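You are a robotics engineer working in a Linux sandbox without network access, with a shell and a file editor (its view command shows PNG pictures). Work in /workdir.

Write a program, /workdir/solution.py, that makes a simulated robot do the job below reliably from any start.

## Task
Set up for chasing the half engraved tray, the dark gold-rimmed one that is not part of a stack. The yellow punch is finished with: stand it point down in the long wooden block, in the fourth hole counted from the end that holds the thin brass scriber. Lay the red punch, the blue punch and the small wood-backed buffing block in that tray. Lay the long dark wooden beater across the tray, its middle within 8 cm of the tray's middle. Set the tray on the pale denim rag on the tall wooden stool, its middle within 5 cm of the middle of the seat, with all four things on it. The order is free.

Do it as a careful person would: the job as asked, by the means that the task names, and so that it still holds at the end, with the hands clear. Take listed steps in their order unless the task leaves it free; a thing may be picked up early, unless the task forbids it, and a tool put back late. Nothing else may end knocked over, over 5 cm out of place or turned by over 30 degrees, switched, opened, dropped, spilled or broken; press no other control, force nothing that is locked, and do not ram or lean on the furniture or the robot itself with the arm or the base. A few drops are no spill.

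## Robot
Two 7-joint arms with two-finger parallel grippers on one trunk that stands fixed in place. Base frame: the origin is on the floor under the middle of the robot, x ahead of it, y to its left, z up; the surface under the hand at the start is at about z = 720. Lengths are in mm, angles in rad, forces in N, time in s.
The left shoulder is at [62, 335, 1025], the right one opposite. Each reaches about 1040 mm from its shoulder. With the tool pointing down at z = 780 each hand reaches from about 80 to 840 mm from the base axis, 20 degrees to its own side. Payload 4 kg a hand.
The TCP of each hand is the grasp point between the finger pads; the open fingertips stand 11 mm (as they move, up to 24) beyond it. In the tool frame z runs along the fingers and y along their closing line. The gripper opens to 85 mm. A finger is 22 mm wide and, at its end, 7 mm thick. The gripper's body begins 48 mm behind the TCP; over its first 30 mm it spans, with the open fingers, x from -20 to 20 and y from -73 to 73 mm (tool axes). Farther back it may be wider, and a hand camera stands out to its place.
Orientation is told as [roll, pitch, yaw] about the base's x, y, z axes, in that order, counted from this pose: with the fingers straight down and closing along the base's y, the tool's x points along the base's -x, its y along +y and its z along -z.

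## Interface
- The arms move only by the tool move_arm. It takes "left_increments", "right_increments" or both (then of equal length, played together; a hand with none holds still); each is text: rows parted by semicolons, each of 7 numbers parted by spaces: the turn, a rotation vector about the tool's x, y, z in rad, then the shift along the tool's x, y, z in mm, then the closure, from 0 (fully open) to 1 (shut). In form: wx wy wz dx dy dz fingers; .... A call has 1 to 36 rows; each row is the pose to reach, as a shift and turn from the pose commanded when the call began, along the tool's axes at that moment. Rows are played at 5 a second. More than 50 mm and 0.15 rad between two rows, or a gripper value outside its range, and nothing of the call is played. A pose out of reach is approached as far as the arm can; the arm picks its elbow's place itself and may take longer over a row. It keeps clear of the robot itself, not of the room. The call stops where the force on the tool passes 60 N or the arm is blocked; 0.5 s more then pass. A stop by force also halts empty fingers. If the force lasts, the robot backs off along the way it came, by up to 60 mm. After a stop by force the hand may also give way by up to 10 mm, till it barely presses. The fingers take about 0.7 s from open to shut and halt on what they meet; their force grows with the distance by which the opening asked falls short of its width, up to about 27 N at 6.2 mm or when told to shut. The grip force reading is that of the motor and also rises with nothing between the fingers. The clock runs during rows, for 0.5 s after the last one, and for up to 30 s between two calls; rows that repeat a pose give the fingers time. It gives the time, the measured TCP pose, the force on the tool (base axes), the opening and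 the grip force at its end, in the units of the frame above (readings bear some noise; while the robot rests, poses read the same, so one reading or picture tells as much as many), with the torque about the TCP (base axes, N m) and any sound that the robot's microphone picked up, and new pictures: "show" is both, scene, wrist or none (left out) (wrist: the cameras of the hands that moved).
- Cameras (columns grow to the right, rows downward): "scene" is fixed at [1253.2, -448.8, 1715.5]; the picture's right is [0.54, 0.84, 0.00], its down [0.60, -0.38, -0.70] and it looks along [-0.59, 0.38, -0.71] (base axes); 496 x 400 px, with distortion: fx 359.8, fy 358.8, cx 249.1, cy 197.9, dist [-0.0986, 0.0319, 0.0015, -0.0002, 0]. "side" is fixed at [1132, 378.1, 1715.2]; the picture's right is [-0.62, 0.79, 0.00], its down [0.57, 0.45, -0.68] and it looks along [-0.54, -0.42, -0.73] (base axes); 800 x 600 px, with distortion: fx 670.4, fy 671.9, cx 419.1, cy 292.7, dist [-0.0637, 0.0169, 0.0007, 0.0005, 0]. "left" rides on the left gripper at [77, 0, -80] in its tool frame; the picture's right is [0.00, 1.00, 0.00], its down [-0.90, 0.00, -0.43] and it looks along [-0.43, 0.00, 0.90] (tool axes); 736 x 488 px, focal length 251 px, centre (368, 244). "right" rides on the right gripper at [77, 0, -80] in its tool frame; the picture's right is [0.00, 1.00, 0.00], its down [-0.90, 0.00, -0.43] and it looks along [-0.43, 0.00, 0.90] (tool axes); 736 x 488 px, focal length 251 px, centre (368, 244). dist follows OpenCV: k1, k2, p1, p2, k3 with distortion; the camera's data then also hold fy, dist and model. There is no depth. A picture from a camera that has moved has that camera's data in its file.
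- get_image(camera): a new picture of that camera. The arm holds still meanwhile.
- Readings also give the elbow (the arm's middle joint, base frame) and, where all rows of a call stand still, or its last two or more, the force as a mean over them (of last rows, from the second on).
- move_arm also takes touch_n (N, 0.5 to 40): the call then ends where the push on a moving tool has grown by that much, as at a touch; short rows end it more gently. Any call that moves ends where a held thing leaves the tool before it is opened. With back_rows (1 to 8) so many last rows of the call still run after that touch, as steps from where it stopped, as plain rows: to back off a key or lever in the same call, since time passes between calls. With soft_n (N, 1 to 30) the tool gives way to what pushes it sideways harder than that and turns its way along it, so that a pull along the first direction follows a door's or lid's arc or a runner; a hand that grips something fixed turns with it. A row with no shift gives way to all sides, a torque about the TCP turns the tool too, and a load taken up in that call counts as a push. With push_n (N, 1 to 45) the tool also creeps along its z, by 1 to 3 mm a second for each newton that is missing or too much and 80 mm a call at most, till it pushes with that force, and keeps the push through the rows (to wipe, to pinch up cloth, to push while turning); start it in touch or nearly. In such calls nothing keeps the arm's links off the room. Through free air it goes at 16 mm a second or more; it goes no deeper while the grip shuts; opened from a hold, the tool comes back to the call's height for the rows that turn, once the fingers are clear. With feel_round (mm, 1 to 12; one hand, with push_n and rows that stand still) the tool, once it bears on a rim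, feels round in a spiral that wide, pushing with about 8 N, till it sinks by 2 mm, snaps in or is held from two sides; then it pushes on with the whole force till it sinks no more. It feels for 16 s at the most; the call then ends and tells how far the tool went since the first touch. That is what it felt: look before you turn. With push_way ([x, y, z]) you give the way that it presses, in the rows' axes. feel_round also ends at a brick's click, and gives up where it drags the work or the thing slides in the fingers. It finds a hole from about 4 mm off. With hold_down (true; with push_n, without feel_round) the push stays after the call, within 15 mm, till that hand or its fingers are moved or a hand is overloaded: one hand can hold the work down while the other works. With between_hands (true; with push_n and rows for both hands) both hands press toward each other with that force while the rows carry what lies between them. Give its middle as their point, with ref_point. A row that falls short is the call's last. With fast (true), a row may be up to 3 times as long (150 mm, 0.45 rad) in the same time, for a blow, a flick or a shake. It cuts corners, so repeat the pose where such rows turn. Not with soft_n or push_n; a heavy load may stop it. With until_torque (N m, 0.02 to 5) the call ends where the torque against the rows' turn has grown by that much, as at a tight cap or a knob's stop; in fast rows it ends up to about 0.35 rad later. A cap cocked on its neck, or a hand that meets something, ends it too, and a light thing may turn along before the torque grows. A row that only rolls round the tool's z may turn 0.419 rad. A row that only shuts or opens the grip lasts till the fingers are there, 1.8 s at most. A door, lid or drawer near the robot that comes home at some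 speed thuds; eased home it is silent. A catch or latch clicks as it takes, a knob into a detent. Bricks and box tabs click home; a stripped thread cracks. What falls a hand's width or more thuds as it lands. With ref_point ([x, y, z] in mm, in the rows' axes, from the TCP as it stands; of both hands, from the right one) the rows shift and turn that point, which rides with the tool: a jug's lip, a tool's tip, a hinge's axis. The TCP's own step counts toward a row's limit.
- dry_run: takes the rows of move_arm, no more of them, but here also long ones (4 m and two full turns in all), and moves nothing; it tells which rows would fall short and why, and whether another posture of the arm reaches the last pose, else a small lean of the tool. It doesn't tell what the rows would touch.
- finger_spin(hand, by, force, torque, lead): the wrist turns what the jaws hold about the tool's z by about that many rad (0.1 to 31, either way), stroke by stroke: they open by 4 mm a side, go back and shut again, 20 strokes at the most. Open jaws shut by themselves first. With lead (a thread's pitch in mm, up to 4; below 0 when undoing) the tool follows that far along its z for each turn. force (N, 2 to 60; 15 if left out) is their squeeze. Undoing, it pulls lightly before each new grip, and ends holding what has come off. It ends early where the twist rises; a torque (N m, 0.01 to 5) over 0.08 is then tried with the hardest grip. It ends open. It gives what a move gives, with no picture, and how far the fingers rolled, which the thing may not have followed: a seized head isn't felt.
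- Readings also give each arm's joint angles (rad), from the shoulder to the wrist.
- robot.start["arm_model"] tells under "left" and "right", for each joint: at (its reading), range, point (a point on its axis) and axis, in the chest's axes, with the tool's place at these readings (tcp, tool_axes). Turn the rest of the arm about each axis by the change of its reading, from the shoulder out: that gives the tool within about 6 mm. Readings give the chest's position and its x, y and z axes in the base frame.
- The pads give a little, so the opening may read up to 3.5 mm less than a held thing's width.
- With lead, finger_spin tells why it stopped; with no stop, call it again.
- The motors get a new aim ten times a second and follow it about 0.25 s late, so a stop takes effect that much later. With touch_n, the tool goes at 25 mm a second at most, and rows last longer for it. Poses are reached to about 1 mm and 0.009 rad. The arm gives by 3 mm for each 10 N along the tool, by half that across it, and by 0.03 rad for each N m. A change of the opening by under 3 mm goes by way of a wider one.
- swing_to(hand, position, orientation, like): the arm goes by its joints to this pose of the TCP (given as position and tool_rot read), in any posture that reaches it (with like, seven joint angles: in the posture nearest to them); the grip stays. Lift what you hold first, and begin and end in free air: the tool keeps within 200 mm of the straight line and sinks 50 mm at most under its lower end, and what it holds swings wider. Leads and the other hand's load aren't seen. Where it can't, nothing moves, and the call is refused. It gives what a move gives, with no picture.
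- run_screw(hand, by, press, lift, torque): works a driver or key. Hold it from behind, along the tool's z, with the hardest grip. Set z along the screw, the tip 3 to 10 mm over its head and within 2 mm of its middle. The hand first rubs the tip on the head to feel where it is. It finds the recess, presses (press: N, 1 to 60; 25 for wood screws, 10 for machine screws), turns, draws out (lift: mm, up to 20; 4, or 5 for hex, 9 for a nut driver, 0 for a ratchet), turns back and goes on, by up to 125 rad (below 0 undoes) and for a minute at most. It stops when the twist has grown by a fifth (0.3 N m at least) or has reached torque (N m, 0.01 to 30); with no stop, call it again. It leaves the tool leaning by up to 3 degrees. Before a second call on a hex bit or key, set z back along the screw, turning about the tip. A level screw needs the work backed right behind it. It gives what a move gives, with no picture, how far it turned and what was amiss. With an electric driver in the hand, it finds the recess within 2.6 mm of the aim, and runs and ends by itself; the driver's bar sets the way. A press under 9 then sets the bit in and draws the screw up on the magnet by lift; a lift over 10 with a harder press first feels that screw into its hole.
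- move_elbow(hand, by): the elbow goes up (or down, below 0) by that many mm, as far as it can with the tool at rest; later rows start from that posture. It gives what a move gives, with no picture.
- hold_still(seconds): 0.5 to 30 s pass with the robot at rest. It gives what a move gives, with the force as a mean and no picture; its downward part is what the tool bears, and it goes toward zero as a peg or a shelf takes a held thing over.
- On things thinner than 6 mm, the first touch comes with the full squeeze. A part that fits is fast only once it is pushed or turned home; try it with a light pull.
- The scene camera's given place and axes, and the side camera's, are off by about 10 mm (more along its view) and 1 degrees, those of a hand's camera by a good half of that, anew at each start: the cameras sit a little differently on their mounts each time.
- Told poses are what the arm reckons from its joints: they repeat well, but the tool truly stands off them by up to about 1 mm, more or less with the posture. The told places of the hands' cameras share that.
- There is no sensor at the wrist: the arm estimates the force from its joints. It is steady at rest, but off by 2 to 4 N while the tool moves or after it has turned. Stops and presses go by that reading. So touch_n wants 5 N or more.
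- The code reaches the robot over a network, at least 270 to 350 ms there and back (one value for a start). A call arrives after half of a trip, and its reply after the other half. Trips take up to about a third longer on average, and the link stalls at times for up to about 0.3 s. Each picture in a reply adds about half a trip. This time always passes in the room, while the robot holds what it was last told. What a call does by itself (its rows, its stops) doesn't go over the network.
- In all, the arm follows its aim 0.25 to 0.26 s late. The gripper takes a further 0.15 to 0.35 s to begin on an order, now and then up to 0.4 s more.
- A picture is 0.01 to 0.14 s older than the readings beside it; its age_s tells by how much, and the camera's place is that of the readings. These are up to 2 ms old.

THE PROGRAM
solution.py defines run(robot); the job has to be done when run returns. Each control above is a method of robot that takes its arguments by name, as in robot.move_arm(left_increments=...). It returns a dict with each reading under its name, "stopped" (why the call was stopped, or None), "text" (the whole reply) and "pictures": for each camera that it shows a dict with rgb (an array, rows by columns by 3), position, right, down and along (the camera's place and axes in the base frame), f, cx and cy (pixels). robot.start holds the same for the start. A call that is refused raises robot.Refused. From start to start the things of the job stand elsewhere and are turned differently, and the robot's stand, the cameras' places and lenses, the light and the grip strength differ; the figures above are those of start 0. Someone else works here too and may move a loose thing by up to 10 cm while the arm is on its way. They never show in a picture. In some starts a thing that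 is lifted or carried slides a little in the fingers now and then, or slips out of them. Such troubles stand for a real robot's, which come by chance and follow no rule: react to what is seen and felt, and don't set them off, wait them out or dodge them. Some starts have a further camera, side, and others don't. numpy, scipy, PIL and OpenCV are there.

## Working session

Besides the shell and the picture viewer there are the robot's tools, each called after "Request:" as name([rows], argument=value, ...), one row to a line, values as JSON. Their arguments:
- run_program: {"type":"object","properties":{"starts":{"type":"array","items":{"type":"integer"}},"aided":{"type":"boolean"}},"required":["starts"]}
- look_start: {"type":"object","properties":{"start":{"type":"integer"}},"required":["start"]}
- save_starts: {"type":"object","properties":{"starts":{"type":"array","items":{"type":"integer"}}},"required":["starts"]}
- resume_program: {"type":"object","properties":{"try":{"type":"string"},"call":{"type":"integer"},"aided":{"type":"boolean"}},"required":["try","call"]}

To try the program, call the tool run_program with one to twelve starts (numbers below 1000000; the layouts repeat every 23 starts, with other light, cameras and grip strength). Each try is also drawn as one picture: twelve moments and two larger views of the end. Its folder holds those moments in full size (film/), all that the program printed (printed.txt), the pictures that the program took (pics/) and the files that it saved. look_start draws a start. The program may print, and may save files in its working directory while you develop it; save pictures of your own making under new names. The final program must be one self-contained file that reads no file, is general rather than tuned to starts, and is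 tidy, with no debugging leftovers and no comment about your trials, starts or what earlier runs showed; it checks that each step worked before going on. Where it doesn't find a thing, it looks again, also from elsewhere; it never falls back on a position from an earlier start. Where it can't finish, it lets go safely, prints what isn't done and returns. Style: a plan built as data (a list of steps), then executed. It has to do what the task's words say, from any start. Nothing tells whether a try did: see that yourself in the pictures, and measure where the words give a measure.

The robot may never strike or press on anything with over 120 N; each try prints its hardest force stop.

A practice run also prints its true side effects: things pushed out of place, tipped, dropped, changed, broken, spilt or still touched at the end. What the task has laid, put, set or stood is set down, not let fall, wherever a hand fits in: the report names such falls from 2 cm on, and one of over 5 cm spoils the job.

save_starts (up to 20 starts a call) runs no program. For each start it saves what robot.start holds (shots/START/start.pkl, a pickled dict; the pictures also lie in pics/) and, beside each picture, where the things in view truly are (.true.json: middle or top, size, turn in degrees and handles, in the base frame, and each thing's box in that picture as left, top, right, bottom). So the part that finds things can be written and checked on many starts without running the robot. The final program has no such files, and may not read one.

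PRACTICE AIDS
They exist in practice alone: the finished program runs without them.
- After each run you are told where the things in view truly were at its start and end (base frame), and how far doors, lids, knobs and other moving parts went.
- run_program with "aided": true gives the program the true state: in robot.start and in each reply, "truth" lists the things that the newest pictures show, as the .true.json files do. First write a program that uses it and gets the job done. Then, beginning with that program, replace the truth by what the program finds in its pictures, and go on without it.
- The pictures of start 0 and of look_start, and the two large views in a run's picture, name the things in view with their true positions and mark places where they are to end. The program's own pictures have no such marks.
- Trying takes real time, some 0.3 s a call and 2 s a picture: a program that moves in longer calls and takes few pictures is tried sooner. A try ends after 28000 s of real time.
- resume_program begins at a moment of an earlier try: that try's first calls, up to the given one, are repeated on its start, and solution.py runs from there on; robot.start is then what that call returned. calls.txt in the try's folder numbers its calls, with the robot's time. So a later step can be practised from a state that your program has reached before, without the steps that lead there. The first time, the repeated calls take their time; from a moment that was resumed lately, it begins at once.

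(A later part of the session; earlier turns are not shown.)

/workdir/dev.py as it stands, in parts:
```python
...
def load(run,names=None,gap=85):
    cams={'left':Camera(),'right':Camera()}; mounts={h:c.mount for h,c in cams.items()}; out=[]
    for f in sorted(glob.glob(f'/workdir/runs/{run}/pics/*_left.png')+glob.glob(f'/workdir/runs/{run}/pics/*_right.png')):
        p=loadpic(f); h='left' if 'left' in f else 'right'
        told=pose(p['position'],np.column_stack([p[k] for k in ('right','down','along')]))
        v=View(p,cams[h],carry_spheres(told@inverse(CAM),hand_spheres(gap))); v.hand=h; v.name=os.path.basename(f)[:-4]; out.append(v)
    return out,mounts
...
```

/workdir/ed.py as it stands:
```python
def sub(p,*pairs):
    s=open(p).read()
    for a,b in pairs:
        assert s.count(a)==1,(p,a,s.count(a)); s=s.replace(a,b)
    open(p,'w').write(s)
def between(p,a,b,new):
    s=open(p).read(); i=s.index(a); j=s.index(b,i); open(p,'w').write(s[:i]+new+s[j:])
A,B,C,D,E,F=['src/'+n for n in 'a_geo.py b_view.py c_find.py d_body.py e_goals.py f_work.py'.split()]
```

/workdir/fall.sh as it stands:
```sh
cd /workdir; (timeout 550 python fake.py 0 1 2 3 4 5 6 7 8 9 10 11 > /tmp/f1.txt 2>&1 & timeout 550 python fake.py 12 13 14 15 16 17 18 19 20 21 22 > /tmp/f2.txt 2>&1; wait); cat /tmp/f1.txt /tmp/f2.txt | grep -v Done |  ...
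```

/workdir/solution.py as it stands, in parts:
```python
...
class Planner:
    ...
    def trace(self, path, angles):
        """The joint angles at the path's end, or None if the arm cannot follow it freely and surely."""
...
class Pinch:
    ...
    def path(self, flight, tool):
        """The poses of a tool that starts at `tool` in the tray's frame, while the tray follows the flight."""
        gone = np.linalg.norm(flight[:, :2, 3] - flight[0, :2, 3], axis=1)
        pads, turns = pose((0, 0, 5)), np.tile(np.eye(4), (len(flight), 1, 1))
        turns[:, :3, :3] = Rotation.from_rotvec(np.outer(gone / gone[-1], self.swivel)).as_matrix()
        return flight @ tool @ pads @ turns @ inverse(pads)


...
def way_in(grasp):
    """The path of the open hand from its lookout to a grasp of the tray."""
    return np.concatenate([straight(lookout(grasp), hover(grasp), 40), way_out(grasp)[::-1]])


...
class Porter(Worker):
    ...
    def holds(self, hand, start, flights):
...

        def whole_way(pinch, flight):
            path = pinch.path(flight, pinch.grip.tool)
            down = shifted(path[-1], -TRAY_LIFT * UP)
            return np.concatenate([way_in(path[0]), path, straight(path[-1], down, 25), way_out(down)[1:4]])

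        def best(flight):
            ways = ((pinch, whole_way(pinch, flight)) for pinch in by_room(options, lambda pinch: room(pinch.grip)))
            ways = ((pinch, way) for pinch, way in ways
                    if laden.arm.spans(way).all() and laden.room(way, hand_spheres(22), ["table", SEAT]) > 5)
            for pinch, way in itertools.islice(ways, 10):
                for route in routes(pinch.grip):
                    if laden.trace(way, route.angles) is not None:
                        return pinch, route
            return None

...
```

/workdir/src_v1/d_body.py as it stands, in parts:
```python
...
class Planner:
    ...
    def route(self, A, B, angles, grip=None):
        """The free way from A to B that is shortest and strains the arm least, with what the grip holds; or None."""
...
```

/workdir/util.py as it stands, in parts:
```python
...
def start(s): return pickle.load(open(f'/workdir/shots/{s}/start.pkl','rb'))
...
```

```bash
cd /workdir; cat > e17.py <<'EOF'
from ed import *
sub(F,('def whole_way(pinch, flight):','def carrying(pinch, flight):'),
('np.concatenate([way_in(path[0]), path, straight','np.concatenate([path, straight'),
('(pinch, whole_way(pinch, flight))','(pinch, carrying(pinch, flight))'),
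('''                    if laden.trace(way, route.angles) is not None:
                        return pinch, route''','''                    angles = laden.trace(way_in(way[0]), route.angles)
                    if angles is not None and laden.trace(way, angles) is not None:
                        return pinch, route'''))
EOF
python e17.py; sh fall.sh | sed 's/blue.*beat//'; awk 'length>120' src/*.py; cat src/[a-f]_*.py > solution.py; cp solution.py sol_038.py; python -c "import solution"
```

```text
1 0 t=287 cpu=12  r 177/l0 >-11 [2s d=0 side110/sk10/sw12/in side-90/sk-30/sw12/out]
1 1 t=286 cpu=27  r -12/l0 >-0 [2s d=-10 side110/sk10/sw30/in side-94/sk-30/sw6/out]
1 2 t=287 cpu=16  r 6/l0 >-12 [2s d=0 side118/sk-10/sw12/out side-94/sk-30/sw0/out]
1 3 t=282 cpu=16  r -165/l0 >-5 [2s d=0 side110/sk10/sw12/in side-94/sk-30/sw12/out] sw
1 4 t=278 cpu=12  r 15/l0 >-5 [2s d=0 side110/sk10/sw12/in side-94/sk-30/sw12/out]
1 5 t=284 cpu=17  r 0/l0 >-12 [2s d=0 side118/sk-10/sw12/out side-94/sk-30/sw0/out]
1 6 t=280 cpu=20  r 68/l20 >-6 [2s d=0 side118/sk-10/sw12/out side-90/sk-30/sw6/out]
1 7 t=290 cpu=20  r -155/l0 >-6 [3s d=0 side118/sk-10/sw12/out side-90/sk-30/sw6/out]
1 8 t=288 cpu=14  r -42/l0 >-12 [2s d=0 side118/sk-10/sw12/out side-94/sk-30/sw0/out]
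1 9 t=300 cpu=22  r 145/l0 >0 [2s d=0 side118/sk-10/sw18/out side-94/sk-20/sw12/out]
1 10 t=290 cpu=15  r 7/l0 >0 [2s d=-10 side110/sk10/sw24/in side-94/sk-30/sw6/out]
1 11 t=275 cpu=20  r 15/l0 >-6 [2s d=0 side118/sk-10/sw12/out side-90/sk-30/sw6/out] sw
1 12 t=282 cpu=12  r -42/l0 >-11 sw [2s d=0 side110/sk10/sw12/in side-90/sk-30/sw12/out]
1 13 t=310 cpu=22  r -154/l0 >0 [2s d=0 side118/sk-10/sw18/out side-94/sk-20/sw12/out]
1 14 t=281 cpu=13  r -2/l0 >-11 sw [3s d=0 side110/sk10/sw12/in side-90/sk-30/sw12/out]
1 15 t=280 cpu=19  r -67/l0 >-6 [2s d=0 side118/sk-10/sw12/out side-90/sk-30/sw6/out]
1 16 t=290 cpu=12  r -173/l0 >-5 [2s d=0 side110/sk10/sw12/in side-94/sk-30/sw12/out]
1 17 t=289 cpu=16  r 29/l0 >-0 [2s d=-10 side110/sk10/sw30/in side-94/sk-30/sw6/out]
1 18 t=285 cpu=15  r 161/l0 >0 [2s d=-10 side110/sk10/sw30/in side-94/sk-30/sw6/out]
1 19 t=280 cpu=14  r -11/l0 >-11 sw [3s d=0 side110/sk10/sw12/in side-90/sk-30/sw12/out]
1 20 t=307 cpu=23  r -158/l0 >0 [2s d=0 side118/sk-10/sw18/out side-94/sk-20/sw12/out]
1 21 t=278 cpu=14  r 164/l0 >169 [3s d=0 side110/sk10/sw12/in side-90/sk-30/sw12/out]
1 22 t=287 cpu=13  r -154/l0 >-5 [2s d=0 side110/sk10/sw12/in side-94/sk-30/sw12/out]
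```

Request:
run_program(starts=[622,625,626,628,630,631,635,636,638,640,642,643])

```text
start 622: the program ran to its end; ended at 425 s after 152 calls; force stops 0; side effects: none; picture: runs/038_start622/film.png
truly, at the start (base frame, mm): yellow dot punch middle [502.0, 0.0, 737.0], turned -90.0 degrees; third hole from the left in the punch block top [530.0, 320.0, 728.0], turned -90.0 degrees; red scale punch middle [342.0, 220.0, 726.0], turned 0.0 degrees; half engraved tray middle [530.0, 0.0, 741.0], turned -90.0 degrees; blue ring punch middle [530.0, 360.0, 776.0], turned -90.0 degrees; felt buffing block middle [426.0, 317.0, 737.0], turned -124.0 degrees; wooden beater middle [728.0, -406.0, 735.0], turned -12.0 degrees; seat of the work stool top [945.0, 232.0, 1076.0], turned -90.0 degrees
truly, at the end (base frame, mm): yellow dot punch middle [525.0, 316.0, 776.0], turned 126.0 degrees; third hole from the left in the punch block top [527.0, 318.0, 728.0], turned -90.0 degrees; red scale punch middle [931.0, 178.0, 1092.0], turned -11.0 degrees; half engraved tray middle [938.0, 221.0, 1096.0], turned -101.0 degrees; blue ring punch middle [920.0, 135.0, 1093.0], turned -100.0 degrees; felt buffing block middle [952.0, 291.0, 1103.0], turned 169.0 degrees; wooden beater middle [929.0, 222.0, 1130.0], turned -11.0 degrees; seat of the work stool top [945.0, 232.0, 1076.0], turned -90.0 degrees; green star punch middle [352.0, -520.0, 726.0], turned -90.0 degrees; knotted plastic bag middle [384.0, 595.0, 740.0]; white line punch middle [525.0, 238.0, 776.0], turned -90.0 degrees; brass scriber middle [529.0, 209.0, 786.0], turned -88.0 degrees; plain tray middle [672.0, 637.0, 952.0], turned 36.0 degrees; plain tray middle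 [670.0, 635.0, 941.0], turned -90.0 degrees; plain tray middle [675.0, 644.0, 963.0], turned -72.0 degrees; plain tray middle [677.0, 650.0, 974.0], turned -162.0 degrees
truly, parts that move: cooler handle turns from 0 (shut) to 126 (open) degrees: -0 at the start, -0 to -0 on the way, -0 at the end
Setback: the fingers did not get the buffing block.
Setback: the buffing block is no longer in the left hand.
Done.

start 625: the program ran to its end; ended at 379 s after 131 calls; force stops 0; side effects: none; picture: runs/038_start625/film.png
truly, at the start (base frame, mm): yellow dot punch middle [502.0, -50.0, 737.0], turned -90.0 degrees; third hole from the left in the punch block top [530.0, 270.0, 728.0], turned -90.0 degrees; red scale punch middle [342.0, 170.0, 726.0], turned 0.0 degrees; half engraved tray middle [530.0, -50.0, 741.0], turned -90.0 degrees; blue ring punch middle [530.0, 310.0, 776.0], turned -90.0 degrees; felt buffing block middle [336.0, 229.0, 737.0], turned -4.0 degrees; wooden beater middle [546.0, -425.0, 735.0], turned 15.0 degrees; seat of the work stool top [945.0, 182.0, 1076.0], turned -90.0 degrees
truly, at the end (base frame, mm): yellow dot punch middle [527.0, 267.0, 776.0], turned 111.0 degrees; third hole from the left in the punch block top [529.0, 269.0, 728.0], turned -90.0 degrees; red scale punch middle [936.0, 126.0, 1092.0], turned -6.0 degrees; half engraved tray middle [939.0, 171.0, 1096.0], turned -91.0 degrees; blue ring punch middle [933.0, 84.0, 1093.0], turned -96.0 degrees; felt buffing block middle [946.0, 246.0, 1104.0], turned -6.0 degrees; wooden beater middle [939.0, 172.0, 1130.0], turned -6.0 degrees; seat of the work stool top [945.0, 182.0, 1076.0], turned -90.0 degrees; knotted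 plastic bag middle [384.0, 545.0, 740.0]; plain tray middle [672.0, 587.0, 952.0], turned 36.0 degrees; plain tray middle [675.0, 594.0, 963.0], turned -72.0 degrees; plain tray middle [677.0, 600.0, 974.0], turned -162.0 degrees; plain tray middle [670.0, 585.0, 941.0], turned -90.0 degrees; plain tray middle [667.0, 583.0, 930.0], turned 36.0 degrees; green star punch middle [352.0, -570.0, 726.0], turned -90.0 degrees; plain tray middle [667.0, 580.0, 918.0], turned 72.0 degrees
Done.

start 626: the program ran to its end; ended at 381 s after 131 calls; force stops 0; side effects: none; picture: runs/038_start626/film.png
truly, at the start (base frame, mm): yellow dot punch middle [452.0, -100.0, 737.0], turned -90.0 degrees; third hole from the left in the punch block top [480.0, 220.0, 728.0], turned -90.0 degrees; red scale punch middle [292.0, 120.0, 726.0], turned 0.0 degrees; half engraved tray middle [480.0, -100.0, 741.0], turned -90.0 degrees; blue ring punch middle [480.0, 260.0, 776.0], turned -90.0 degrees; felt buffing block middle [277.0, 221.0, 737.0], turned -13.0 degrees; wooden beater middle [546.0, -524.0, 735.0], turned 0.0 degrees; seat of the work stool top [895.0, 132.0, 1076.0], turned -90.0 degrees
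truly, at the end (base frame, mm): yellow dot punch middle [476.0, 217.0, 776.0], turned 110.0 degrees; third hole from the left in the punch block top [478.0, 219.0, 728.0], turned -90.0 degrees; red scale punch middle [884.0, 86.0, 1092.0], turned -13.0 degrees; half engraved tray middle [891.0, 124.0, 1096.0], turned -91.0 degrees; blue ring punch middle [873.0, 41.0, 1093.0], turned 81.0 degrees; felt buffing block middle [906.0, 197.0, 1103.0], turned -11.0 degrees; wooden beater middle [890.0, 125.0, 1130.0], turned -13.0 degrees; seat of the work stool top [895.0, 132.0, 1076.0], turned -90.0 degrees; plain tray middle [627.0, 550.0, 974.0], turned -162.0 degrees; plain tray middle [625.0, 544.0, 963.0], turned -72.0 degrees; plain tray middle [622.0, 537.0, 952.0], turned 36.0 degrees; plain tray middle [620.0, 535.0, 941.0], turned -90.0 degrees; plain tray middle [617.0, 533.0, 930.0], turned 36.0 degrees; plain tray middle [617.0, 530.0, 918.0], turned 72.0 degrees; plain tray middle [616.0, 531.0, 907.0], turned 144.0 degrees; plain tray middle [616.0, 529.0, 896.0], turned 72.0 degrees
Setback: the left arm cannot go on from the posture that it has taken.
Done.

start 628: the program ran to its end; ended at 412 s after 143 calls; force stops 0; side effects: none; picture: runs/038_start628/film.png
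truly, at the start (base frame, mm): yellow dot punch middle [452.0, -50.0, 737.0], turned -90.0 degrees; third hole from the left in the punch block top [480.0, 270.0, 728.0], turned -90.0 degrees; red scale punch middle [292.0, 170.0, 726.0], turned 0.0 degrees; half engraved tray middle [480.0, -50.0, 741.0], turned -90.0 degrees; blue ring punch middle [480.0, 310.0, 776.0], turned -90.0 degrees; felt buffing block middle [318.0, 327.0, 737.0], turned 130.0 degrees; wooden beater middle [356.0, -346.0, 735.0], turned -155.0 degrees; seat of the work stool top [895.0, 182.0, 1076.0], turned -90.0 degrees
truly, at the end (base frame, mm): yellow dot punch middle [475.0, 266.0, 776.0], turned 125.0 degrees; third hole from the left in the punch block top [478.0, 269.0, 728.0], turned -90.0 degrees; red scale punch middle [890.0, 129.0, 1092.0], turned -7.0 degrees; half engraved tray middle [894.0, 172.0, 1096.0], turned -90.0 degrees; blue ring punch middle [885.0, 86.0, 1093.0], turned 85.0 degrees; felt buffing block middle [898.0, 245.0, 1103.0], turned -5.0 degrees; wooden beater middle [898.0, 171.0, 1130.0], turned 174.0 degrees; seat of the work stool top [895.0, 182.0, 1076.0], turned -90.0 degrees; plain tray middle [622.0, 587.0, 952.0], turned 36.0 degrees; plain tray middle [625.0, 594.0, 963.0], turned -72.0 degrees; plain tray middle [627.0, 600.0, 974.0], turned -162.0 degrees; plain tray middle [620.0, 585.0, 941.0], turned -90.0 degrees; plain tray middle [617.0, 583.0, 930.0], turned 36.0 degrees; plain tray middle [617.0, 580.0, 918.0], turned 72.0 degrees; plain tray middle [616.0, 581.0, 907.0], turned 144.0 degrees; knotted plastic bag middle [334.0, 545.0, 740.0]
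Setback: the fingers did not get the buffing block.
Done.

start 630: the program ran to its end; ended at 384 s after 132 calls; force stops 0; side effects: none; picture: runs/038_start630/film.png
truly, at the start (base frame, mm): yellow dot punch middle [452.0, 0.0, 737.0], turned -90.0 degrees; third hole from the left in the punch block top [480.0, 320.0, 728.0], turned -90.0 degrees; red scale punch middle [292.0, 220.0, 726.0], turned 0.0 degrees; half engraved tray middle [480.0, 0.0, 741.0], turned -90.0 degrees; blue ring punch middle [480.0, 360.0, 776.0], turned -90.0 degrees; felt buffing block middle [273.0, 379.0, 737.0], turned 10.0 degrees; wooden beater middle [719.0, -407.0, 735.0], turned 145.0 degrees; seat of the work stool top [895.0, 232.0, 1076.0], turned -90.0 degrees
truly, at the end (base frame, mm): yellow dot punch middle [474.0, 317.0, 776.0], turned 124.0 degrees; third hole from the left in the punch block top [476.0, 319.0, 728.0], turned -89.0 degrees; red scale punch middle [895.0, 180.0, 1092.0], turned 179.0 degrees; half engraved tray middle [888.0, 222.0, 1096.0], turned -91.0 degrees; blue ring punch middle [890.0, 133.0, 1093.0], turned -90.0 degrees; felt buffing block middle [890.0, 294.0, 1103.0], turned -1.0 degrees; wooden beater middle [882.0, 223.0, 1130.0], turned 178.0 degrees; seat of the work stool top [895.0, 232.0, 1076.0], turned -90.0 degrees; plain tray middle [622.0, 637.0, 952.0], turned 36.0 degrees; plain tray middle [625.0, 644.0, 963.0], turned -72.0 degrees; plain tray middle [620.0, 635.0, 941.0], turned -90.0 degrees; plain tray middle [627.0, 650.0, 974.0], turned -162.0 degrees; plain tray middle [617.0, 633.0, 930.0], turned 36.0 degrees; knotted plastic bag middle [334.0, 595.0, 740.0]; plain tray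 middle [617.0, 630.0, 918.0], turned 72.0 degrees; green star punch middle [302.0, -520.0, 726.0], turned -90.0 degrees
truly, parts that move: cooler handle turns from 0 (shut) to 126 (open) degrees: -0 at the start, -0 to -0 on the way, -0 at the end
Done.

start 631: the program ran to its end; ended at 592 s after 206 calls; force stops 0; side effects: dot punch was dropped, not set down; picture: runs/038_start631/film.png
truly, at the start (base frame, mm): yellow dot punch middle [502.0, 0.0, 737.0], turned -90.0 degrees; third hole from the left in the punch block top [530.0, 320.0, 728.0], turned -90.0 degrees; red scale punch middle [342.0, 220.0, 726.0], turned 0.0 degrees; half engraved tray middle [530.0, 0.0, 741.0], turned -90.0 degrees; blue ring punch middle [530.0, 360.0, 776.0], turned -90.0 degrees; felt buffing block middle [402.0, 323.0, 737.0], turned 155.0 degrees; wooden beater middle [436.0, -389.0, 735.0], turned 7.0 degrees; seat of the work stool top [945.0, 232.0, 1076.0], turned -90.0 degrees
truly, at the end (base frame, mm): yellow dot punch middle [526.0, 315.0, 776.0], turned 171.0 degrees; third hole from the left in the punch block top [528.0, 318.0, 728.0], turned -90.0 degrees; red scale punch middle [929.0, 169.0, 1092.0], turned -10.0 degrees; half engraved tray middle [937.0, 217.0, 1096.0], turned -100.0 degrees; blue ring punch middle [919.0, 128.0, 1093.0], turned -100.0 degrees; felt buffing block middle [949.0, 288.0, 1103.0], turned -10.0 degrees; wooden beater middle [943.0, 216.0, 1130.0], turned -11.0 degrees; seat of the work stool top [945.0, 232.0, 1076.0], turned -90.0 degrees; knotted plastic bag middle [384.0, 595.0, 740.0]; green star punch middle [352.0, -520.0, 726.0], turned -90.0 degrees; white line punch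 middle [525.0, 238.0, 776.0], turned -90.0 degrees; brass scriber middle [529.0, 209.0, 786.0], turned -89.0 degrees; plain tray middle [672.0, 637.0, 952.0], turned 36.0 degrees; plain tray middle [670.0, 635.0, 941.0], turned -90.0 degrees; plain tray middle [675.0, 644.0, 963.0], turned -72.0 degrees; plain tray middle [677.0, 650.0, 974.0], turned -162.0 degrees
Setback: the yellow punch is no longer in the right hand.
Setback: a hand was stopped on its way: stopped in row 1 (right hand): the held thing left the tool; the commanded pose is now the measured one.
Setback: the yellow punch is no longer in the right hand.
Setback: the yellow punch is no longer in the right hand.
Setback: the buffing block is no longer in the left hand.
Setback: the buffing block is no longer in the left hand.
Done.

start 635: the program ran to its end; ended at 400 s after 132 calls; force stops 0; side effects: none; picture: runs/038_start635/film.png
truly, at the start (base frame, mm): yellow dot punch middle [502.0, -100.0, 737.0], turned -90.0 degrees; third hole from the left in the punch block top [530.0, 220.0, 728.0], turned -90.0 degrees; red scale punch middle [342.0, 120.0, 726.0], turned 0.0 degrees; half engraved tray middle [530.0, -100.0, 741.0], turned -90.0 degrees; blue ring punch middle [530.0, 260.0, 776.0], turned -90.0 degrees; felt buffing block middle [347.0, 225.0, 737.0], turned -125.0 degrees; wooden beater middle [613.0, -334.0, 735.0], turned -2.0 degrees; seat of the work stool top [945.0, 132.0, 1076.0], turned -90.0 degrees
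truly, at the end (base frame, mm): yellow dot punch middle [525.0, 217.0, 776.0], turned 110.0 degrees; third hole from the left in the punch block top [528.0, 219.0, 728.0], turned -89.0 degrees; red scale punch middle [928.0, 80.0, 1092.0], turned -12.0 degrees; half engraved tray middle [937.0, 121.0, 1096.0], turned -90.0 degrees; blue ring punch middle [920.0, 38.0, 1093.0], turned 80.0 degrees; felt buffing block middle [947.0, 192.0, 1103.0], turned 168.0 degrees; wooden beater middle [932.0, 121.0, 1130.0], turned -11.0 degrees; seat of the work stool top [945.0, 132.0, 1076.0], turned -90.0 degrees; knotted plastic bag middle [384.0, 495.0, 740.0]; plain tray middle [672.0, 537.0, 952.0], turned 36.0 degrees; plain tray middle [677.0, 550.0, 974.0], turned -162.0 degrees; plain tray middle [675.0, 544.0, 963.0], turned -72.0 degrees; plain tray middle [670.0, 535.0, 941.0], turned -90.0 degrees; plain tray middle [667.0, 533.0, 930.0], turned 36.0 degrees; plain tray middle [667.0, 530.0, 918.0], turned 72.0 degrees; plain tray middle [666.0, 531.0, 907.0], turned 144.0 degrees
Done.

start 636: the program ran to its end; ended at 551 s after 182 calls; force stops 0; side effects: none; picture: runs/038_start636/film.png
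truly, at the start (base frame, mm): yellow dot punch middle [452.0, -50.0, 737.0], turned -90.0 degrees; third hole from the left in the punch block top [480.0, 270.0, 728.0], turned -90.0 degrees; red scale punch middle [292.0, 170.0, 726.0], turned 0.0 degrees; half engraved tray middle [480.0, -50.0, 741.0], turned -90.0 degrees; blue ring punch middle [480.0, 310.0, 776.0], turned -90.0 degrees; felt buffing block middle [279.0, 312.0, 737.0], turned -121.0 degrees; wooden beater middle [698.0, -462.0, 735.0], turned -67.0 degrees; seat of the work stool top [895.0, 182.0, 1076.0], turned -90.0 degrees
truly, at the end (base frame, mm): yellow dot punch middle [477.0, 266.0, 776.0], turned 125.0 degrees; third hole from the left in the punch block top [479.0, 268.0, 728.0], turned -90.0 degrees; red scale punch middle [884.0, 124.0, 1093.0], turned 84.0 degrees; half engraved tray middle [889.0, 167.0, 1096.0], turned -91.0 degrees; blue ring punch middle [881.0, 80.0, 1093.0], turned 84.0 degrees; felt buffing block middle [898.0, 237.0, 1103.0], turned 173.0 degrees; wooden beater middle [885.0, 165.0, 1130.0], turned -7.0 degrees; seat of the work stool top [895.0, 182.0, 1076.0], turned -90.0 degrees; plain tray middle [622.0, 587.0, 952.0], turned 36.0 degrees; plain tray middle [625.0, 594.0, 963.0], turned -72.0 degrees; plain tray middle [627.0, 600.0, 974.0], turned -162.0 degrees; plain tray middle [620.0, 585.0, 941.0], turned -90.0 degrees; plain tray middle [617.0, 583.0, 930.0], turned 36.0 degrees; plain tray middle [617.0, 580.0, 918.0], turned 72.0 degrees; plain tray middle [616.0, 581.0, 907.0], turned 144.0 degrees; knotted plastic bag middle [334.0, 545.0, 740.0]
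truly, parts that move: cooler handle turns from 0 (shut) to 126 (open) degrees: -0 at the start, -0 to -0 on the way, -0 at the end
Setback: the blue punch is no longer in the right hand.
Setback: the blue punch is not where it was seen before.
Setback: the yellow punch is no longer in the right hand.
Setback: the fingers did not get the red punch.
Setback: the beater is no longer in the right hand.
Done.

start 638: the program ran to its end; ended at 427 s after 158 calls; force stops 0; side effects: none; picture: runs/038_start638/film.png
truly, at the start (base frame, mm): yellow dot punch middle [502.0, 0.0, 737.0], turned -90.0 degrees; third hole from the left in the punch block top [530.0, 320.0, 728.0], turned -90.0 degrees; red scale punch middle [342.0, 220.0, 726.0], turned 0.0 degrees; half engraved tray middle [530.0, 0.0, 741.0], turned -90.0 degrees; blue ring punch middle [530.0, 360.0, 776.0], turned -90.0 degrees; felt buffing block middle [379.0, 383.0, 737.0], turned -43.0 degrees; wooden beater middle [639.0, -285.0, 735.0], turned 29.0 degrees; seat of the work stool top [945.0, 232.0, 1076.0], turned -90.0 degrees
truly, at the end (base frame, mm): yellow dot punch middle [532.0, 317.0, 775.0], turned 111.0 degrees; third hole from the left in the punch block top [528.0, 319.0, 728.0], turned -90.0 degrees; red scale punch middle [931.0, 168.0, 1092.0], turned -11.0 degrees; half engraved tray middle [940.0, 215.0, 1096.0], turned -101.0 degrees; blue ring punch middle [919.0, 128.0, 1093.0], turned -101.0 degrees; felt buffing block middle [954.0, 287.0, 1103.0], turned 169.0 degrees; wooden beater middle [945.0, 216.0, 1130.0], turned -11.0 degrees; seat of the work stool top [945.0, 232.0, 1076.0], turned -90.0 degrees; green star punch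 middle [352.0, -520.0, 726.0], turned -90.0 degrees; knotted plastic bag middle [384.0, 595.0, 740.0]; white line punch middle [526.0, 239.0, 776.0], turned -90.0 degrees; brass scriber middle [529.0, 210.0, 786.0], turned -88.0 degrees; plain tray middle [672.0, 637.0, 952.0], turned 36.0 degrees; plain tray middle [669.0, 636.0, 941.0], turned -90.0 degrees; plain tray middle [675.0, 644.0, 963.0], turned -72.0 degrees; plain tray middle [677.0, 651.0, 974.0], turned -162.0 degrees
Setback: the fingers did not get the buffing block.
Done.

start 640: the program ran to its end; ended at 403 s after 143 calls; force stops 0; side effects: none; picture: runs/038_start640/film.png
truly, at the start (base frame, mm): yellow dot punch middle [502.0, -100.0, 737.0], turned -90.0 degrees; third hole from the left in the punch block top [530.0, 220.0, 728.0], turned -90.0 degrees; red scale punch middle [342.0, 120.0, 726.0], turned 0.0 degrees; half engraved tray middle [530.0, -100.0, 741.0], turned -90.0 degrees; blue ring punch middle [530.0, 260.0, 776.0], turned -90.0 degrees; felt buffing block middle [313.0, 234.0, 737.0], turned -140.0 degrees; wooden beater middle [723.0, -526.0, 735.0], turned -11.0 degrees; seat of the work stool top [945.0, 132.0, 1076.0], turned -90.0 degrees
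truly, at the end (base frame, mm): yellow dot punch middle [526.0, 216.0, 776.0], turned 112.0 degrees; third hole from the left in the punch block top [528.0, 218.0, 728.0], turned -90.0 degrees; red scale punch middle [930.0, 75.0, 1092.0], turned -11.0 degrees; half engraved tray middle [939.0, 121.0, 1096.0], turned -90.0 degrees; blue ring punch middle [923.0, 35.0, 1093.0], turned 79.0 degrees; felt buffing block middle [950.0, 192.0, 1103.0], turned 169.0 degrees; wooden beater middle [939.0, 121.0, 1130.0], turned 169.0 degrees; seat of the work stool top [945.0, 132.0, 1076.0], turned -90.0 degrees; knotted plastic bag middle [384.0, 495.0, 740.0]; plain tray middle [672.0, 537.0, 952.0], turned 36.0 degrees; plain tray middle [677.0, 550.0, 974.0], turned -162.0 degrees; plain tray middle [675.0, 544.0, 963.0], turned -72.0 degrees; plain tray middle [670.0, 535.0, 941.0], turned -90.0 degrees; plain tray middle [667.0, 533.0, 930.0], turned 36.0 degrees; plain tray middle [667.0, 530.0, 918.0], turned 72.0 degrees; plain tray middle [666.0, 531.0, 907.0], turned 144.0 degrees
Setback: the fingers did not get the red punch.
Done.

start 642: the program ran to its end; ended at 374 s after 130 calls; force stops 0; side effects: none; picture: runs/038_start642/film.png
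truly, at the start (base frame, mm): yellow dot punch middle [502.0, -100.0, 737.0], turned -90.0 degrees; third hole from the left in the punch block top [530.0, 220.0, 728.0], turned -90.0 degrees; red scale punch middle [342.0, 120.0, 726.0], turned 0.0 degrees; half engraved tray middle [530.0, -100.0, 741.0], turned -90.0 degrees; blue ring punch middle [530.0, 260.0, 776.0], turned -90.0 degrees; felt buffing block middle [431.0, 257.0, 737.0], turned 8.0 degrees; wooden beater middle [743.0, -381.0, 735.0], turned 164.0 degrees; seat of the work stool top [945.0, 132.0, 1076.0], turned -90.0 degrees
truly, at the end (base frame, mm): yellow dot punch middle [527.0, 217.0, 776.0], turned 111.0 degrees; third hole from the left in the punch block top [529.0, 219.0, 728.0], turned -90.0 degrees; red scale punch middle [931.0, 75.0, 1092.0], turned -11.0 degrees; half engraved tray middle [938.0, 123.0, 1096.0], turned -90.0 degrees; blue ring punch middle [923.0, 34.0, 1093.0], turned -102.0 degrees; felt buffing block middle [949.0, 194.0, 1103.0], turned -10.0 degrees; wooden beater middle [933.0, 124.0, 1130.0], turned 170.0 degrees; seat of the work stool top [945.0, 132.0, 1076.0], turned -90.0 degrees; knotted plastic bag middle [384.0, 495.0, 740.0]; plain tray middle [672.0, 537.0, 952.0], turned 36.0 degrees; plain tray middle [677.0, 550.0, 974.0], turned -162.0 degrees; plain tray middle [675.0, 544.0, 963.0], turned -72.0 degrees; plain tray middle [670.0, 535.0, 941.0], turned -90.0 degrees; plain tray middle [667.0, 533.0, 930.0], turned 36.0 degrees; plain tray middle [667.0, 530.0, 918.0], turned 72.0 degrees; plain tray middle [666.0, 531.0, 907.0], turned 144.0 degrees
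Done.

start 643: the program ran to its end; ended at 382 s after 132 calls; force stops 0; side effects: none; picture: runs/038_start643/film.png
truly, at the start (base frame, mm): yellow dot punch middle [502.0, -50.0, 737.0], turned -90.0 degrees; third hole from the left in the punch block top [530.0, 270.0, 728.0], turned -90.0 degrees; red scale punch middle [342.0, 170.0, 726.0], turned 0.0 degrees; half engraved tray middle [530.0, -50.0, 741.0], turned -90.0 degrees; blue ring punch middle [530.0, 310.0, 776.0], turned -90.0 degrees; felt buffing block middle [324.0, 234.0, 737.0], turned 59.0 degrees; wooden beater middle [531.0, -409.0, 735.0], turned -154.0 degrees; seat of the work stool top [945.0, 182.0, 1076.0], turned -90.0 degrees
truly, at the end (base frame, mm): yellow dot punch middle [527.0, 267.0, 776.0], turned 111.0 degrees; third hole from the left in the punch block top [529.0, 269.0, 728.0], turned -90.0 degrees; red scale punch middle [928.0, 120.0, 1092.0], turned -7.0 degrees; half engraved tray middle [935.0, 168.0, 1096.0], turned -91.0 degrees; blue ring punch middle [919.0, 78.0, 1093.0], turned -98.0 degrees; felt buffing block middle [943.0, 238.0, 1103.0], turned -7.0 degrees; wooden beater middle [941.0, 169.0, 1130.0], turned 174.0 degrees; seat of the work stool top [945.0, 182.0, 1076.0], turned -90.0 degrees; knotted plastic bag middle [384.0, 545.0, 740.0]; plain tray middle [672.0, 587.0, 952.0], turned 36.0 degrees; plain tray middle [675.0, 594.0, 963.0], turned -72.0 degrees; plain tray middle [677.0, 600.0, 974.0], turned -162.0 degrees; plain tray middle [670.0, 585.0, 941.0], turned -90.0 degrees; plain tray middle [667.0, 583.0, 930.0], turned 36.0 degrees; plain tray middle [667.0, 580.0, 918.0], turned 72.0 degrees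; green star punch middle [352.0, -570.0, 726.0], turned -90.0 degrees
Done.
```

```bash
cd /workdir; cat runs/038_start631/printed.txt; awk '{printf "%s:%s:%s ", $1,$2,substr($4,1,3)}' runs/038_start631/calls.txt | cut -c1-2000; echo; python - <<'EOF'
import glob,json
from PIL import Image, ImageDraw
fs=sorted(glob.glob('runs/038_start631/pics/*_left.png')+glob.glob('runs/038_start631/pics/*_right.png'))[8:28]
W=Image.new('RGB',(490*4,325*5))
for i,f in enumerate(fs):
    im=Image.open(f).resize((490,325)); ImageDraw.Draw(im).text((4,4),f.split('/')[-1]+str([round(x) for x in json.load(open(f[:-4]+'.json'))['position']]),fill=(255,0,255)); W.paste(im,(490*(i%4),325*(i//4)))
W.save('v/x.png')
EOF
```

```text
Setback: the yellow punch is no longer in the right hand.
Setback: a hand was stopped on its way: stopped in row 1 (right hand): the held thing left the tool; the commanded pose is now the measured one.
Setback: the yellow punch is no longer in the right hand.
Setback: the yellow punch is no longer in the right hand.
Setback: the buffing block is no longer in the left hand.
Setback: the buffing block is no longer in the left hand.
Done.
1:3.9:mov 2:4.2:get 3:8.4:mov 4:8.8:get 5:12.8:mov 6:13.2:get 7:15.9:mov 8:16.4:get 9:26.4:mov 10:26.8:get 11:30.5:mov 12:30.9:get 13:39.5:mov 14:45.6:mov 15:47.7:mov 16:48.1:get 17:51.5:mov 18:54.6:mov 19:56.3:mov 20:58.4:mov 21:64.8:mov 22:67.0:mov 23:67.3:get 24:73.4:mov 25:75.3:mov 26:76.7:mov 27:79.6:mov 28:83.8:mov 29:88.3:mov 30:88.7:get 31:94.5:mov 32:100.5:mov 33:103.0:mov 34:103.4:get 35:105.8:mov 36:108.5:mov 37:111.2:mov 38:112.3:mov 39:114.0:mov 40:117.2:mov 41:118.4:mov 42:124.1:mov 43:126.2:mov 44:130.3:mov 45:130.7:get 46:135.3:mov 47:141.3:mov 48:142.6:mov 49:143.1:get 50:146.5:mov 51:149.2:mov 52:151.8:mov 53:152.9:mov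 54:154.5:mov 55:156.6:mov 56:162.0:mov 57:167.7:mov 58:169.2:mov 59:172.6:mov 60:173.0:get 61:179.8:mov 62:188.7:mov 63:189.1:get 64:194.6:mov 65:197.3:mov 66:200.2:mov 67:201.3:mov 68:203.1:mov 69:205.9:mov 70:211.7:mov 71:217.3:mov 72:221.0:mov 73:221.3:get 74:228.3:mov 75:237.8:mov 76:238.2:get 77:241.1:mov 78:243.8:mov 79:246.5:mov 80:248.4:mov 81:250.1:mov 82:252.2:mov 83:260.4:mov 84:266.1:mov 85:267.8:mov 86:268.2:get 87:273.2:mov 88:273.6:get 89:275.4:mov 90:277.5:mov 91:283.3:mov 92:285.8:mov 93:287.3:mov 94:290.2:mov 95:296.7:mov 96:300.2:mov 97:300.5:get 98:305.6:mov 99:306.1:get 100:309.4:mov 101:312.1:mov 102:314.5:mov 103:315.7:mov 104:317.4:mov 105:319.5:mov 106:323.6:mov 107:324.0:get 108:329.8:mov 109:332.2:mov 110:333.7:mov 111:336.6:mov 112:339.3:mov 113:339.7:get 114:346.9:mov 115:348.2:mov 116:348.5:get 117:351.1:mov 118:354.2:mov 119:356.2:mov 120:358.3:mov 121:364.4:mov 122:370.6:mov 123:372.9:mov 124:373.3:get 125:377.8:mov 126:378.2:get 127:381.3:mov 128:384.4:mov 129:386.6:mov 130:388.7:mov 131:390.7:mov 132:391.1:get 133:396.5:mov 134:398.9:mov 135:399.2:get 136:403.7:mov 137:404.1:get 138:407.4:mov 139:410.4:mov 140:412.6:mov 141:414.9:mov 142:416.4:mov 143:416.8:get 144:422.7:mov 145:425.1:mov 146:426.7:mov 147:429.5:mov 148:431.9:mov 149:432.3:get 150:436.3:mov 151:438.7:mov 152:439.1:get 153:442.1:mov 1
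```

View /workdir/v/x.png

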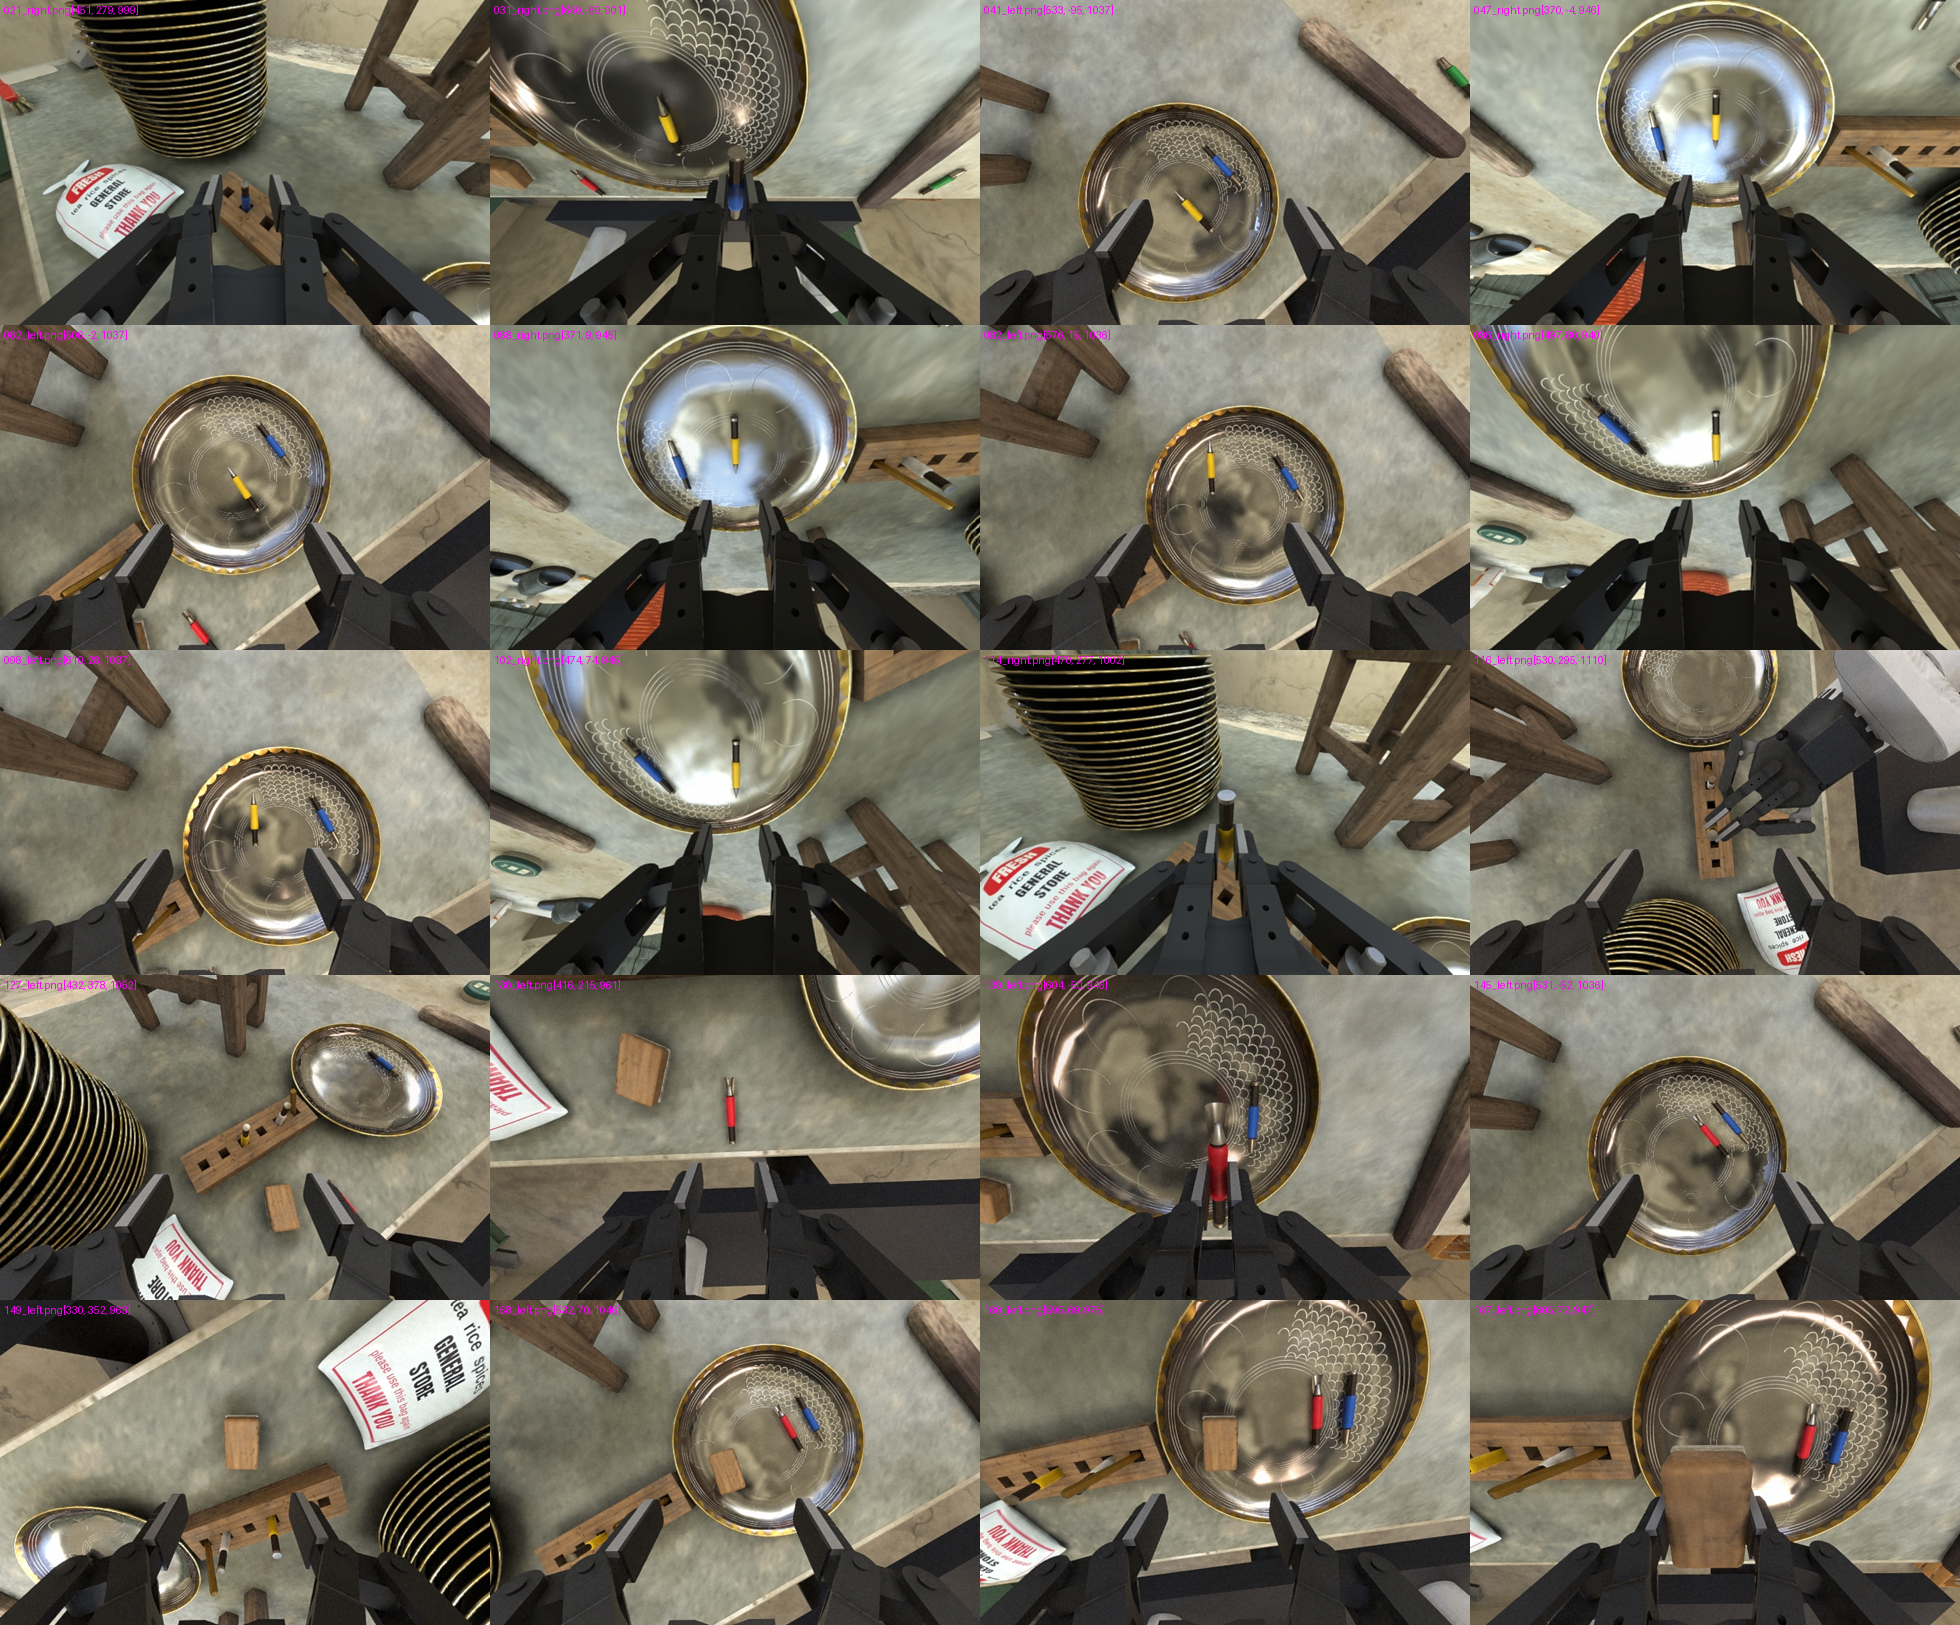

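```bash
cd /workdir; cat > solution.py <<'EOF'
def run(robot):
    print(robot.start["text"][:900])
    r = robot.hold_still(seconds=1.0)
EOF
```

```text
(no output)
```

Request:
resume_program(try="038_start631", call=41)

```text
start 631: the program ran to its end; ended at 120 s after 1 calls; force stops 0; side effects: none; picture: runs/039_start631/film.png
truly, at the start (base frame, mm): yellow dot punch middle [502.0, 0.0, 737.0], turned -90.0 degrees; third hole from the left in the punch block top [530.0, 320.0, 728.0], turned -90.0 degrees; red scale punch middle [342.0, 220.0, 726.0], turned 0.0 degrees; half engraved tray middle [530.0, 0.0, 741.0], turned -90.0 degrees; blue ring punch middle [530.0, 360.0, 776.0], turned -90.0 degrees; felt buffing block middle [402.0, 323.0, 737.0], turned 155.0 degrees; wooden beater middle [436.0, -389.0, 735.0], turned 7.0 degrees; seat of the work stool top [945.0, 232.0, 1076.0], turned -90.0 degrees
truly, at the end (base frame, mm): yellow dot punch middle [502.0, 0.0, 737.0], turned -93.0 degrees; third hole from the left in the punch block top [530.0, 320.0, 728.0], turned -90.0 degrees; red scale punch middle [342.0, 220.0, 726.0], turned 0.0 degrees; half engraved tray middle [530.0, 0.0, 741.0], turned -90.0 degrees; blue ring punch middle [528.0, -91.0, 737.0], turned -90.0 degrees; felt buffing block middle [402.0, 323.0, 737.0], turned 155.0 degrees; wooden beater middle [436.0, -389.0, 735.0], turned 7.0 degrees; seat of the work stool top [945.0, 232.0, 1076.0], turned -90.0 degrees; brass scriber middle [530.0, 211.0, 786.0], turned -90.0 degrees; white line punch middle [527.0, 240.0, 776.0], turned -90.0 degrees; punch block middle [530.0, 300.0, 741.0], turned -90.0 degrees; knotted plastic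 bag middle [384.0, 595.0, 740.0]; plain tray middle [672.0, 637.0, 952.0], turned 36.0 degrees; plain tray middle [675.0, 644.0, 963.0], turned -72.0 degrees; plain tray middle [670.0, 635.0, 941.0], turned -90.0 degrees; plain tray middle [677.0, 650.0, 974.0], turned -162.0 degrees
clock: 118.4
left_position: [351.4, 429.0, 1101.2]
left_tool_rot: [-0.003, 0.002, 3.14]
left_wrist_force: [-1.7, 5.2, -3.5]
left_torque: [-0.68, -0.38, -0.02]
left_finger_gap: 85.2
left_finger_force: 0.1
left_joint angles: [-0.853, 0.0, -0.518, 1.682, 0.003, 1.456, 0.337]
left_elbow: [53.0, 331.0, 1446.0]
right_position: [489.0, 0.8, 827.7]
right_tool_rot: [-0.005, -0.314, -0.047]
right_wrist_force: [-2.7, -1.8, -0.2]
right_torque: [0.3, -0.41, 0.09]
right_finger_gap: 0.0
right_finger_force: 31.1
right_joint angles: [0.801, 0.67, 0.021, 1.73, 0.417, 0.571, 1.974]
right_elbow: [246.2, -145.9, 1354.0]
right joints allow a turn about the tool's z of: [6.283, -1.571]
chest position: [0.2, -0.1, 1024.9]
chest axes: [[1.0, 0.0, -0.0001], [0.0, 1.0, 0.0], [0.0001, 0.0, 1.0]]
stopped in row 1 (right hand): the held thing left the tool; the commanded pose is now the measured one
```

Request:
resume_program(try="038_start631", call=56)

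```text
start 631: the program ran to its end; ended at 162 s after 1 calls; force stops 0; side effects: none; picture: runs/040_start631/film.png
truly, at the start (base frame, mm): yellow dot punch middle [502.0, 0.0, 737.0], turned -90.0 degrees; third hole from the left in the punch block top [530.0, 320.0, 728.0], turned -90.0 degrees; red scale punch middle [342.0, 220.0, 726.0], turned 0.0 degrees; half engraved tray middle [530.0, 0.0, 741.0], turned -90.0 degrees; blue ring punch middle [530.0, 360.0, 776.0], turned -90.0 degrees; felt buffing block middle [402.0, 323.0, 737.0], turned 155.0 degrees; wooden beater middle [436.0, -389.0, 735.0], turned 7.0 degrees; seat of the work stool top [945.0, 232.0, 1076.0], turned -90.0 degrees
truly, at the end (base frame, mm): yellow dot punch middle [512.0, 21.0, 737.0], turned -114.0 degrees; third hole from the left in the punch block top [530.0, 320.0, 728.0], turned -90.0 degrees; red scale punch middle [342.0, 220.0, 726.0], turned 0.0 degrees; half engraved tray middle [530.0, 0.0, 741.0], turned -90.0 degrees; blue ring punch middle [528.0, -91.0, 737.0], turned -90.0 degrees; felt buffing block middle [402.0, 323.0, 737.0], turned 155.0 degrees; wooden beater middle [436.0, -389.0, 735.0], turned 7.0 degrees; seat of the work stool top [945.0, 232.0, 1076.0], turned -90.0 degrees; brass scriber middle [530.0, 211.0, 786.0], turned -90.0 degrees; white line punch middle [527.0, 240.0, 776.0], turned -90.0 degrees; punch block middle [530.0, 300.0, 741.0], turned -90.0 degrees; knotted plastic bag middle [384.0, 595.0, 740.0]; plain tray middle [672.0, 637.0, 952.0], turned 36.0 degrees; plain tray middle [670.0, 635.0, 941.0], turned -90.0 degrees; plain tray middle [675.0, 644.0, 963.0], turned -72.0 degrees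; plain tray middle [677.0, 650.0, 974.0], turned -162.0 degrees
clock: 160.2
left_position: [348.2, 430.0, 1099.4]
left_tool_rot: [0.004, 0.007, 3.14]
left_wrist_force: [-0.5, 4.5, -3.7]
left_torque: [-0.75, -0.21, -0.02]
left_finger_gap: 85.2
left_finger_force: 0.1
left_joint angles: [-0.843, -0.009, -0.489, 1.696, -0.01, 1.449, 0.358]
left_elbow: [51.0, 329.0, 1446.0]
right_position: [491.0, 0.6, 829.5]
right_tool_rot: [-0.002, -0.312, -0.084]
right_wrist_force: [-0.3, -0.1, -0.3]
right_torque: [0.15, -0.14, -0.03]
right_finger_gap: 0.0
right_finger_force: 31.0
right_joint angles: [0.773, 0.675, -0.021, 1.714, 0.457, 0.599, 1.909]
right_elbow: [252.2, -149.9, 1353.0]
right joints allow a turn about the tool's z of: [6.283, -1.571]
chest position: [0.2, -0.2, 1024.9]
chest axes: [[1.0, 0.0, 0.0], [0.0, 1.0, 0.0001], [0.0, -0.0001, 1.0]]
stopped in row 1 (right hand): the held thing left the tool; the commanded pose is now the measured one
```

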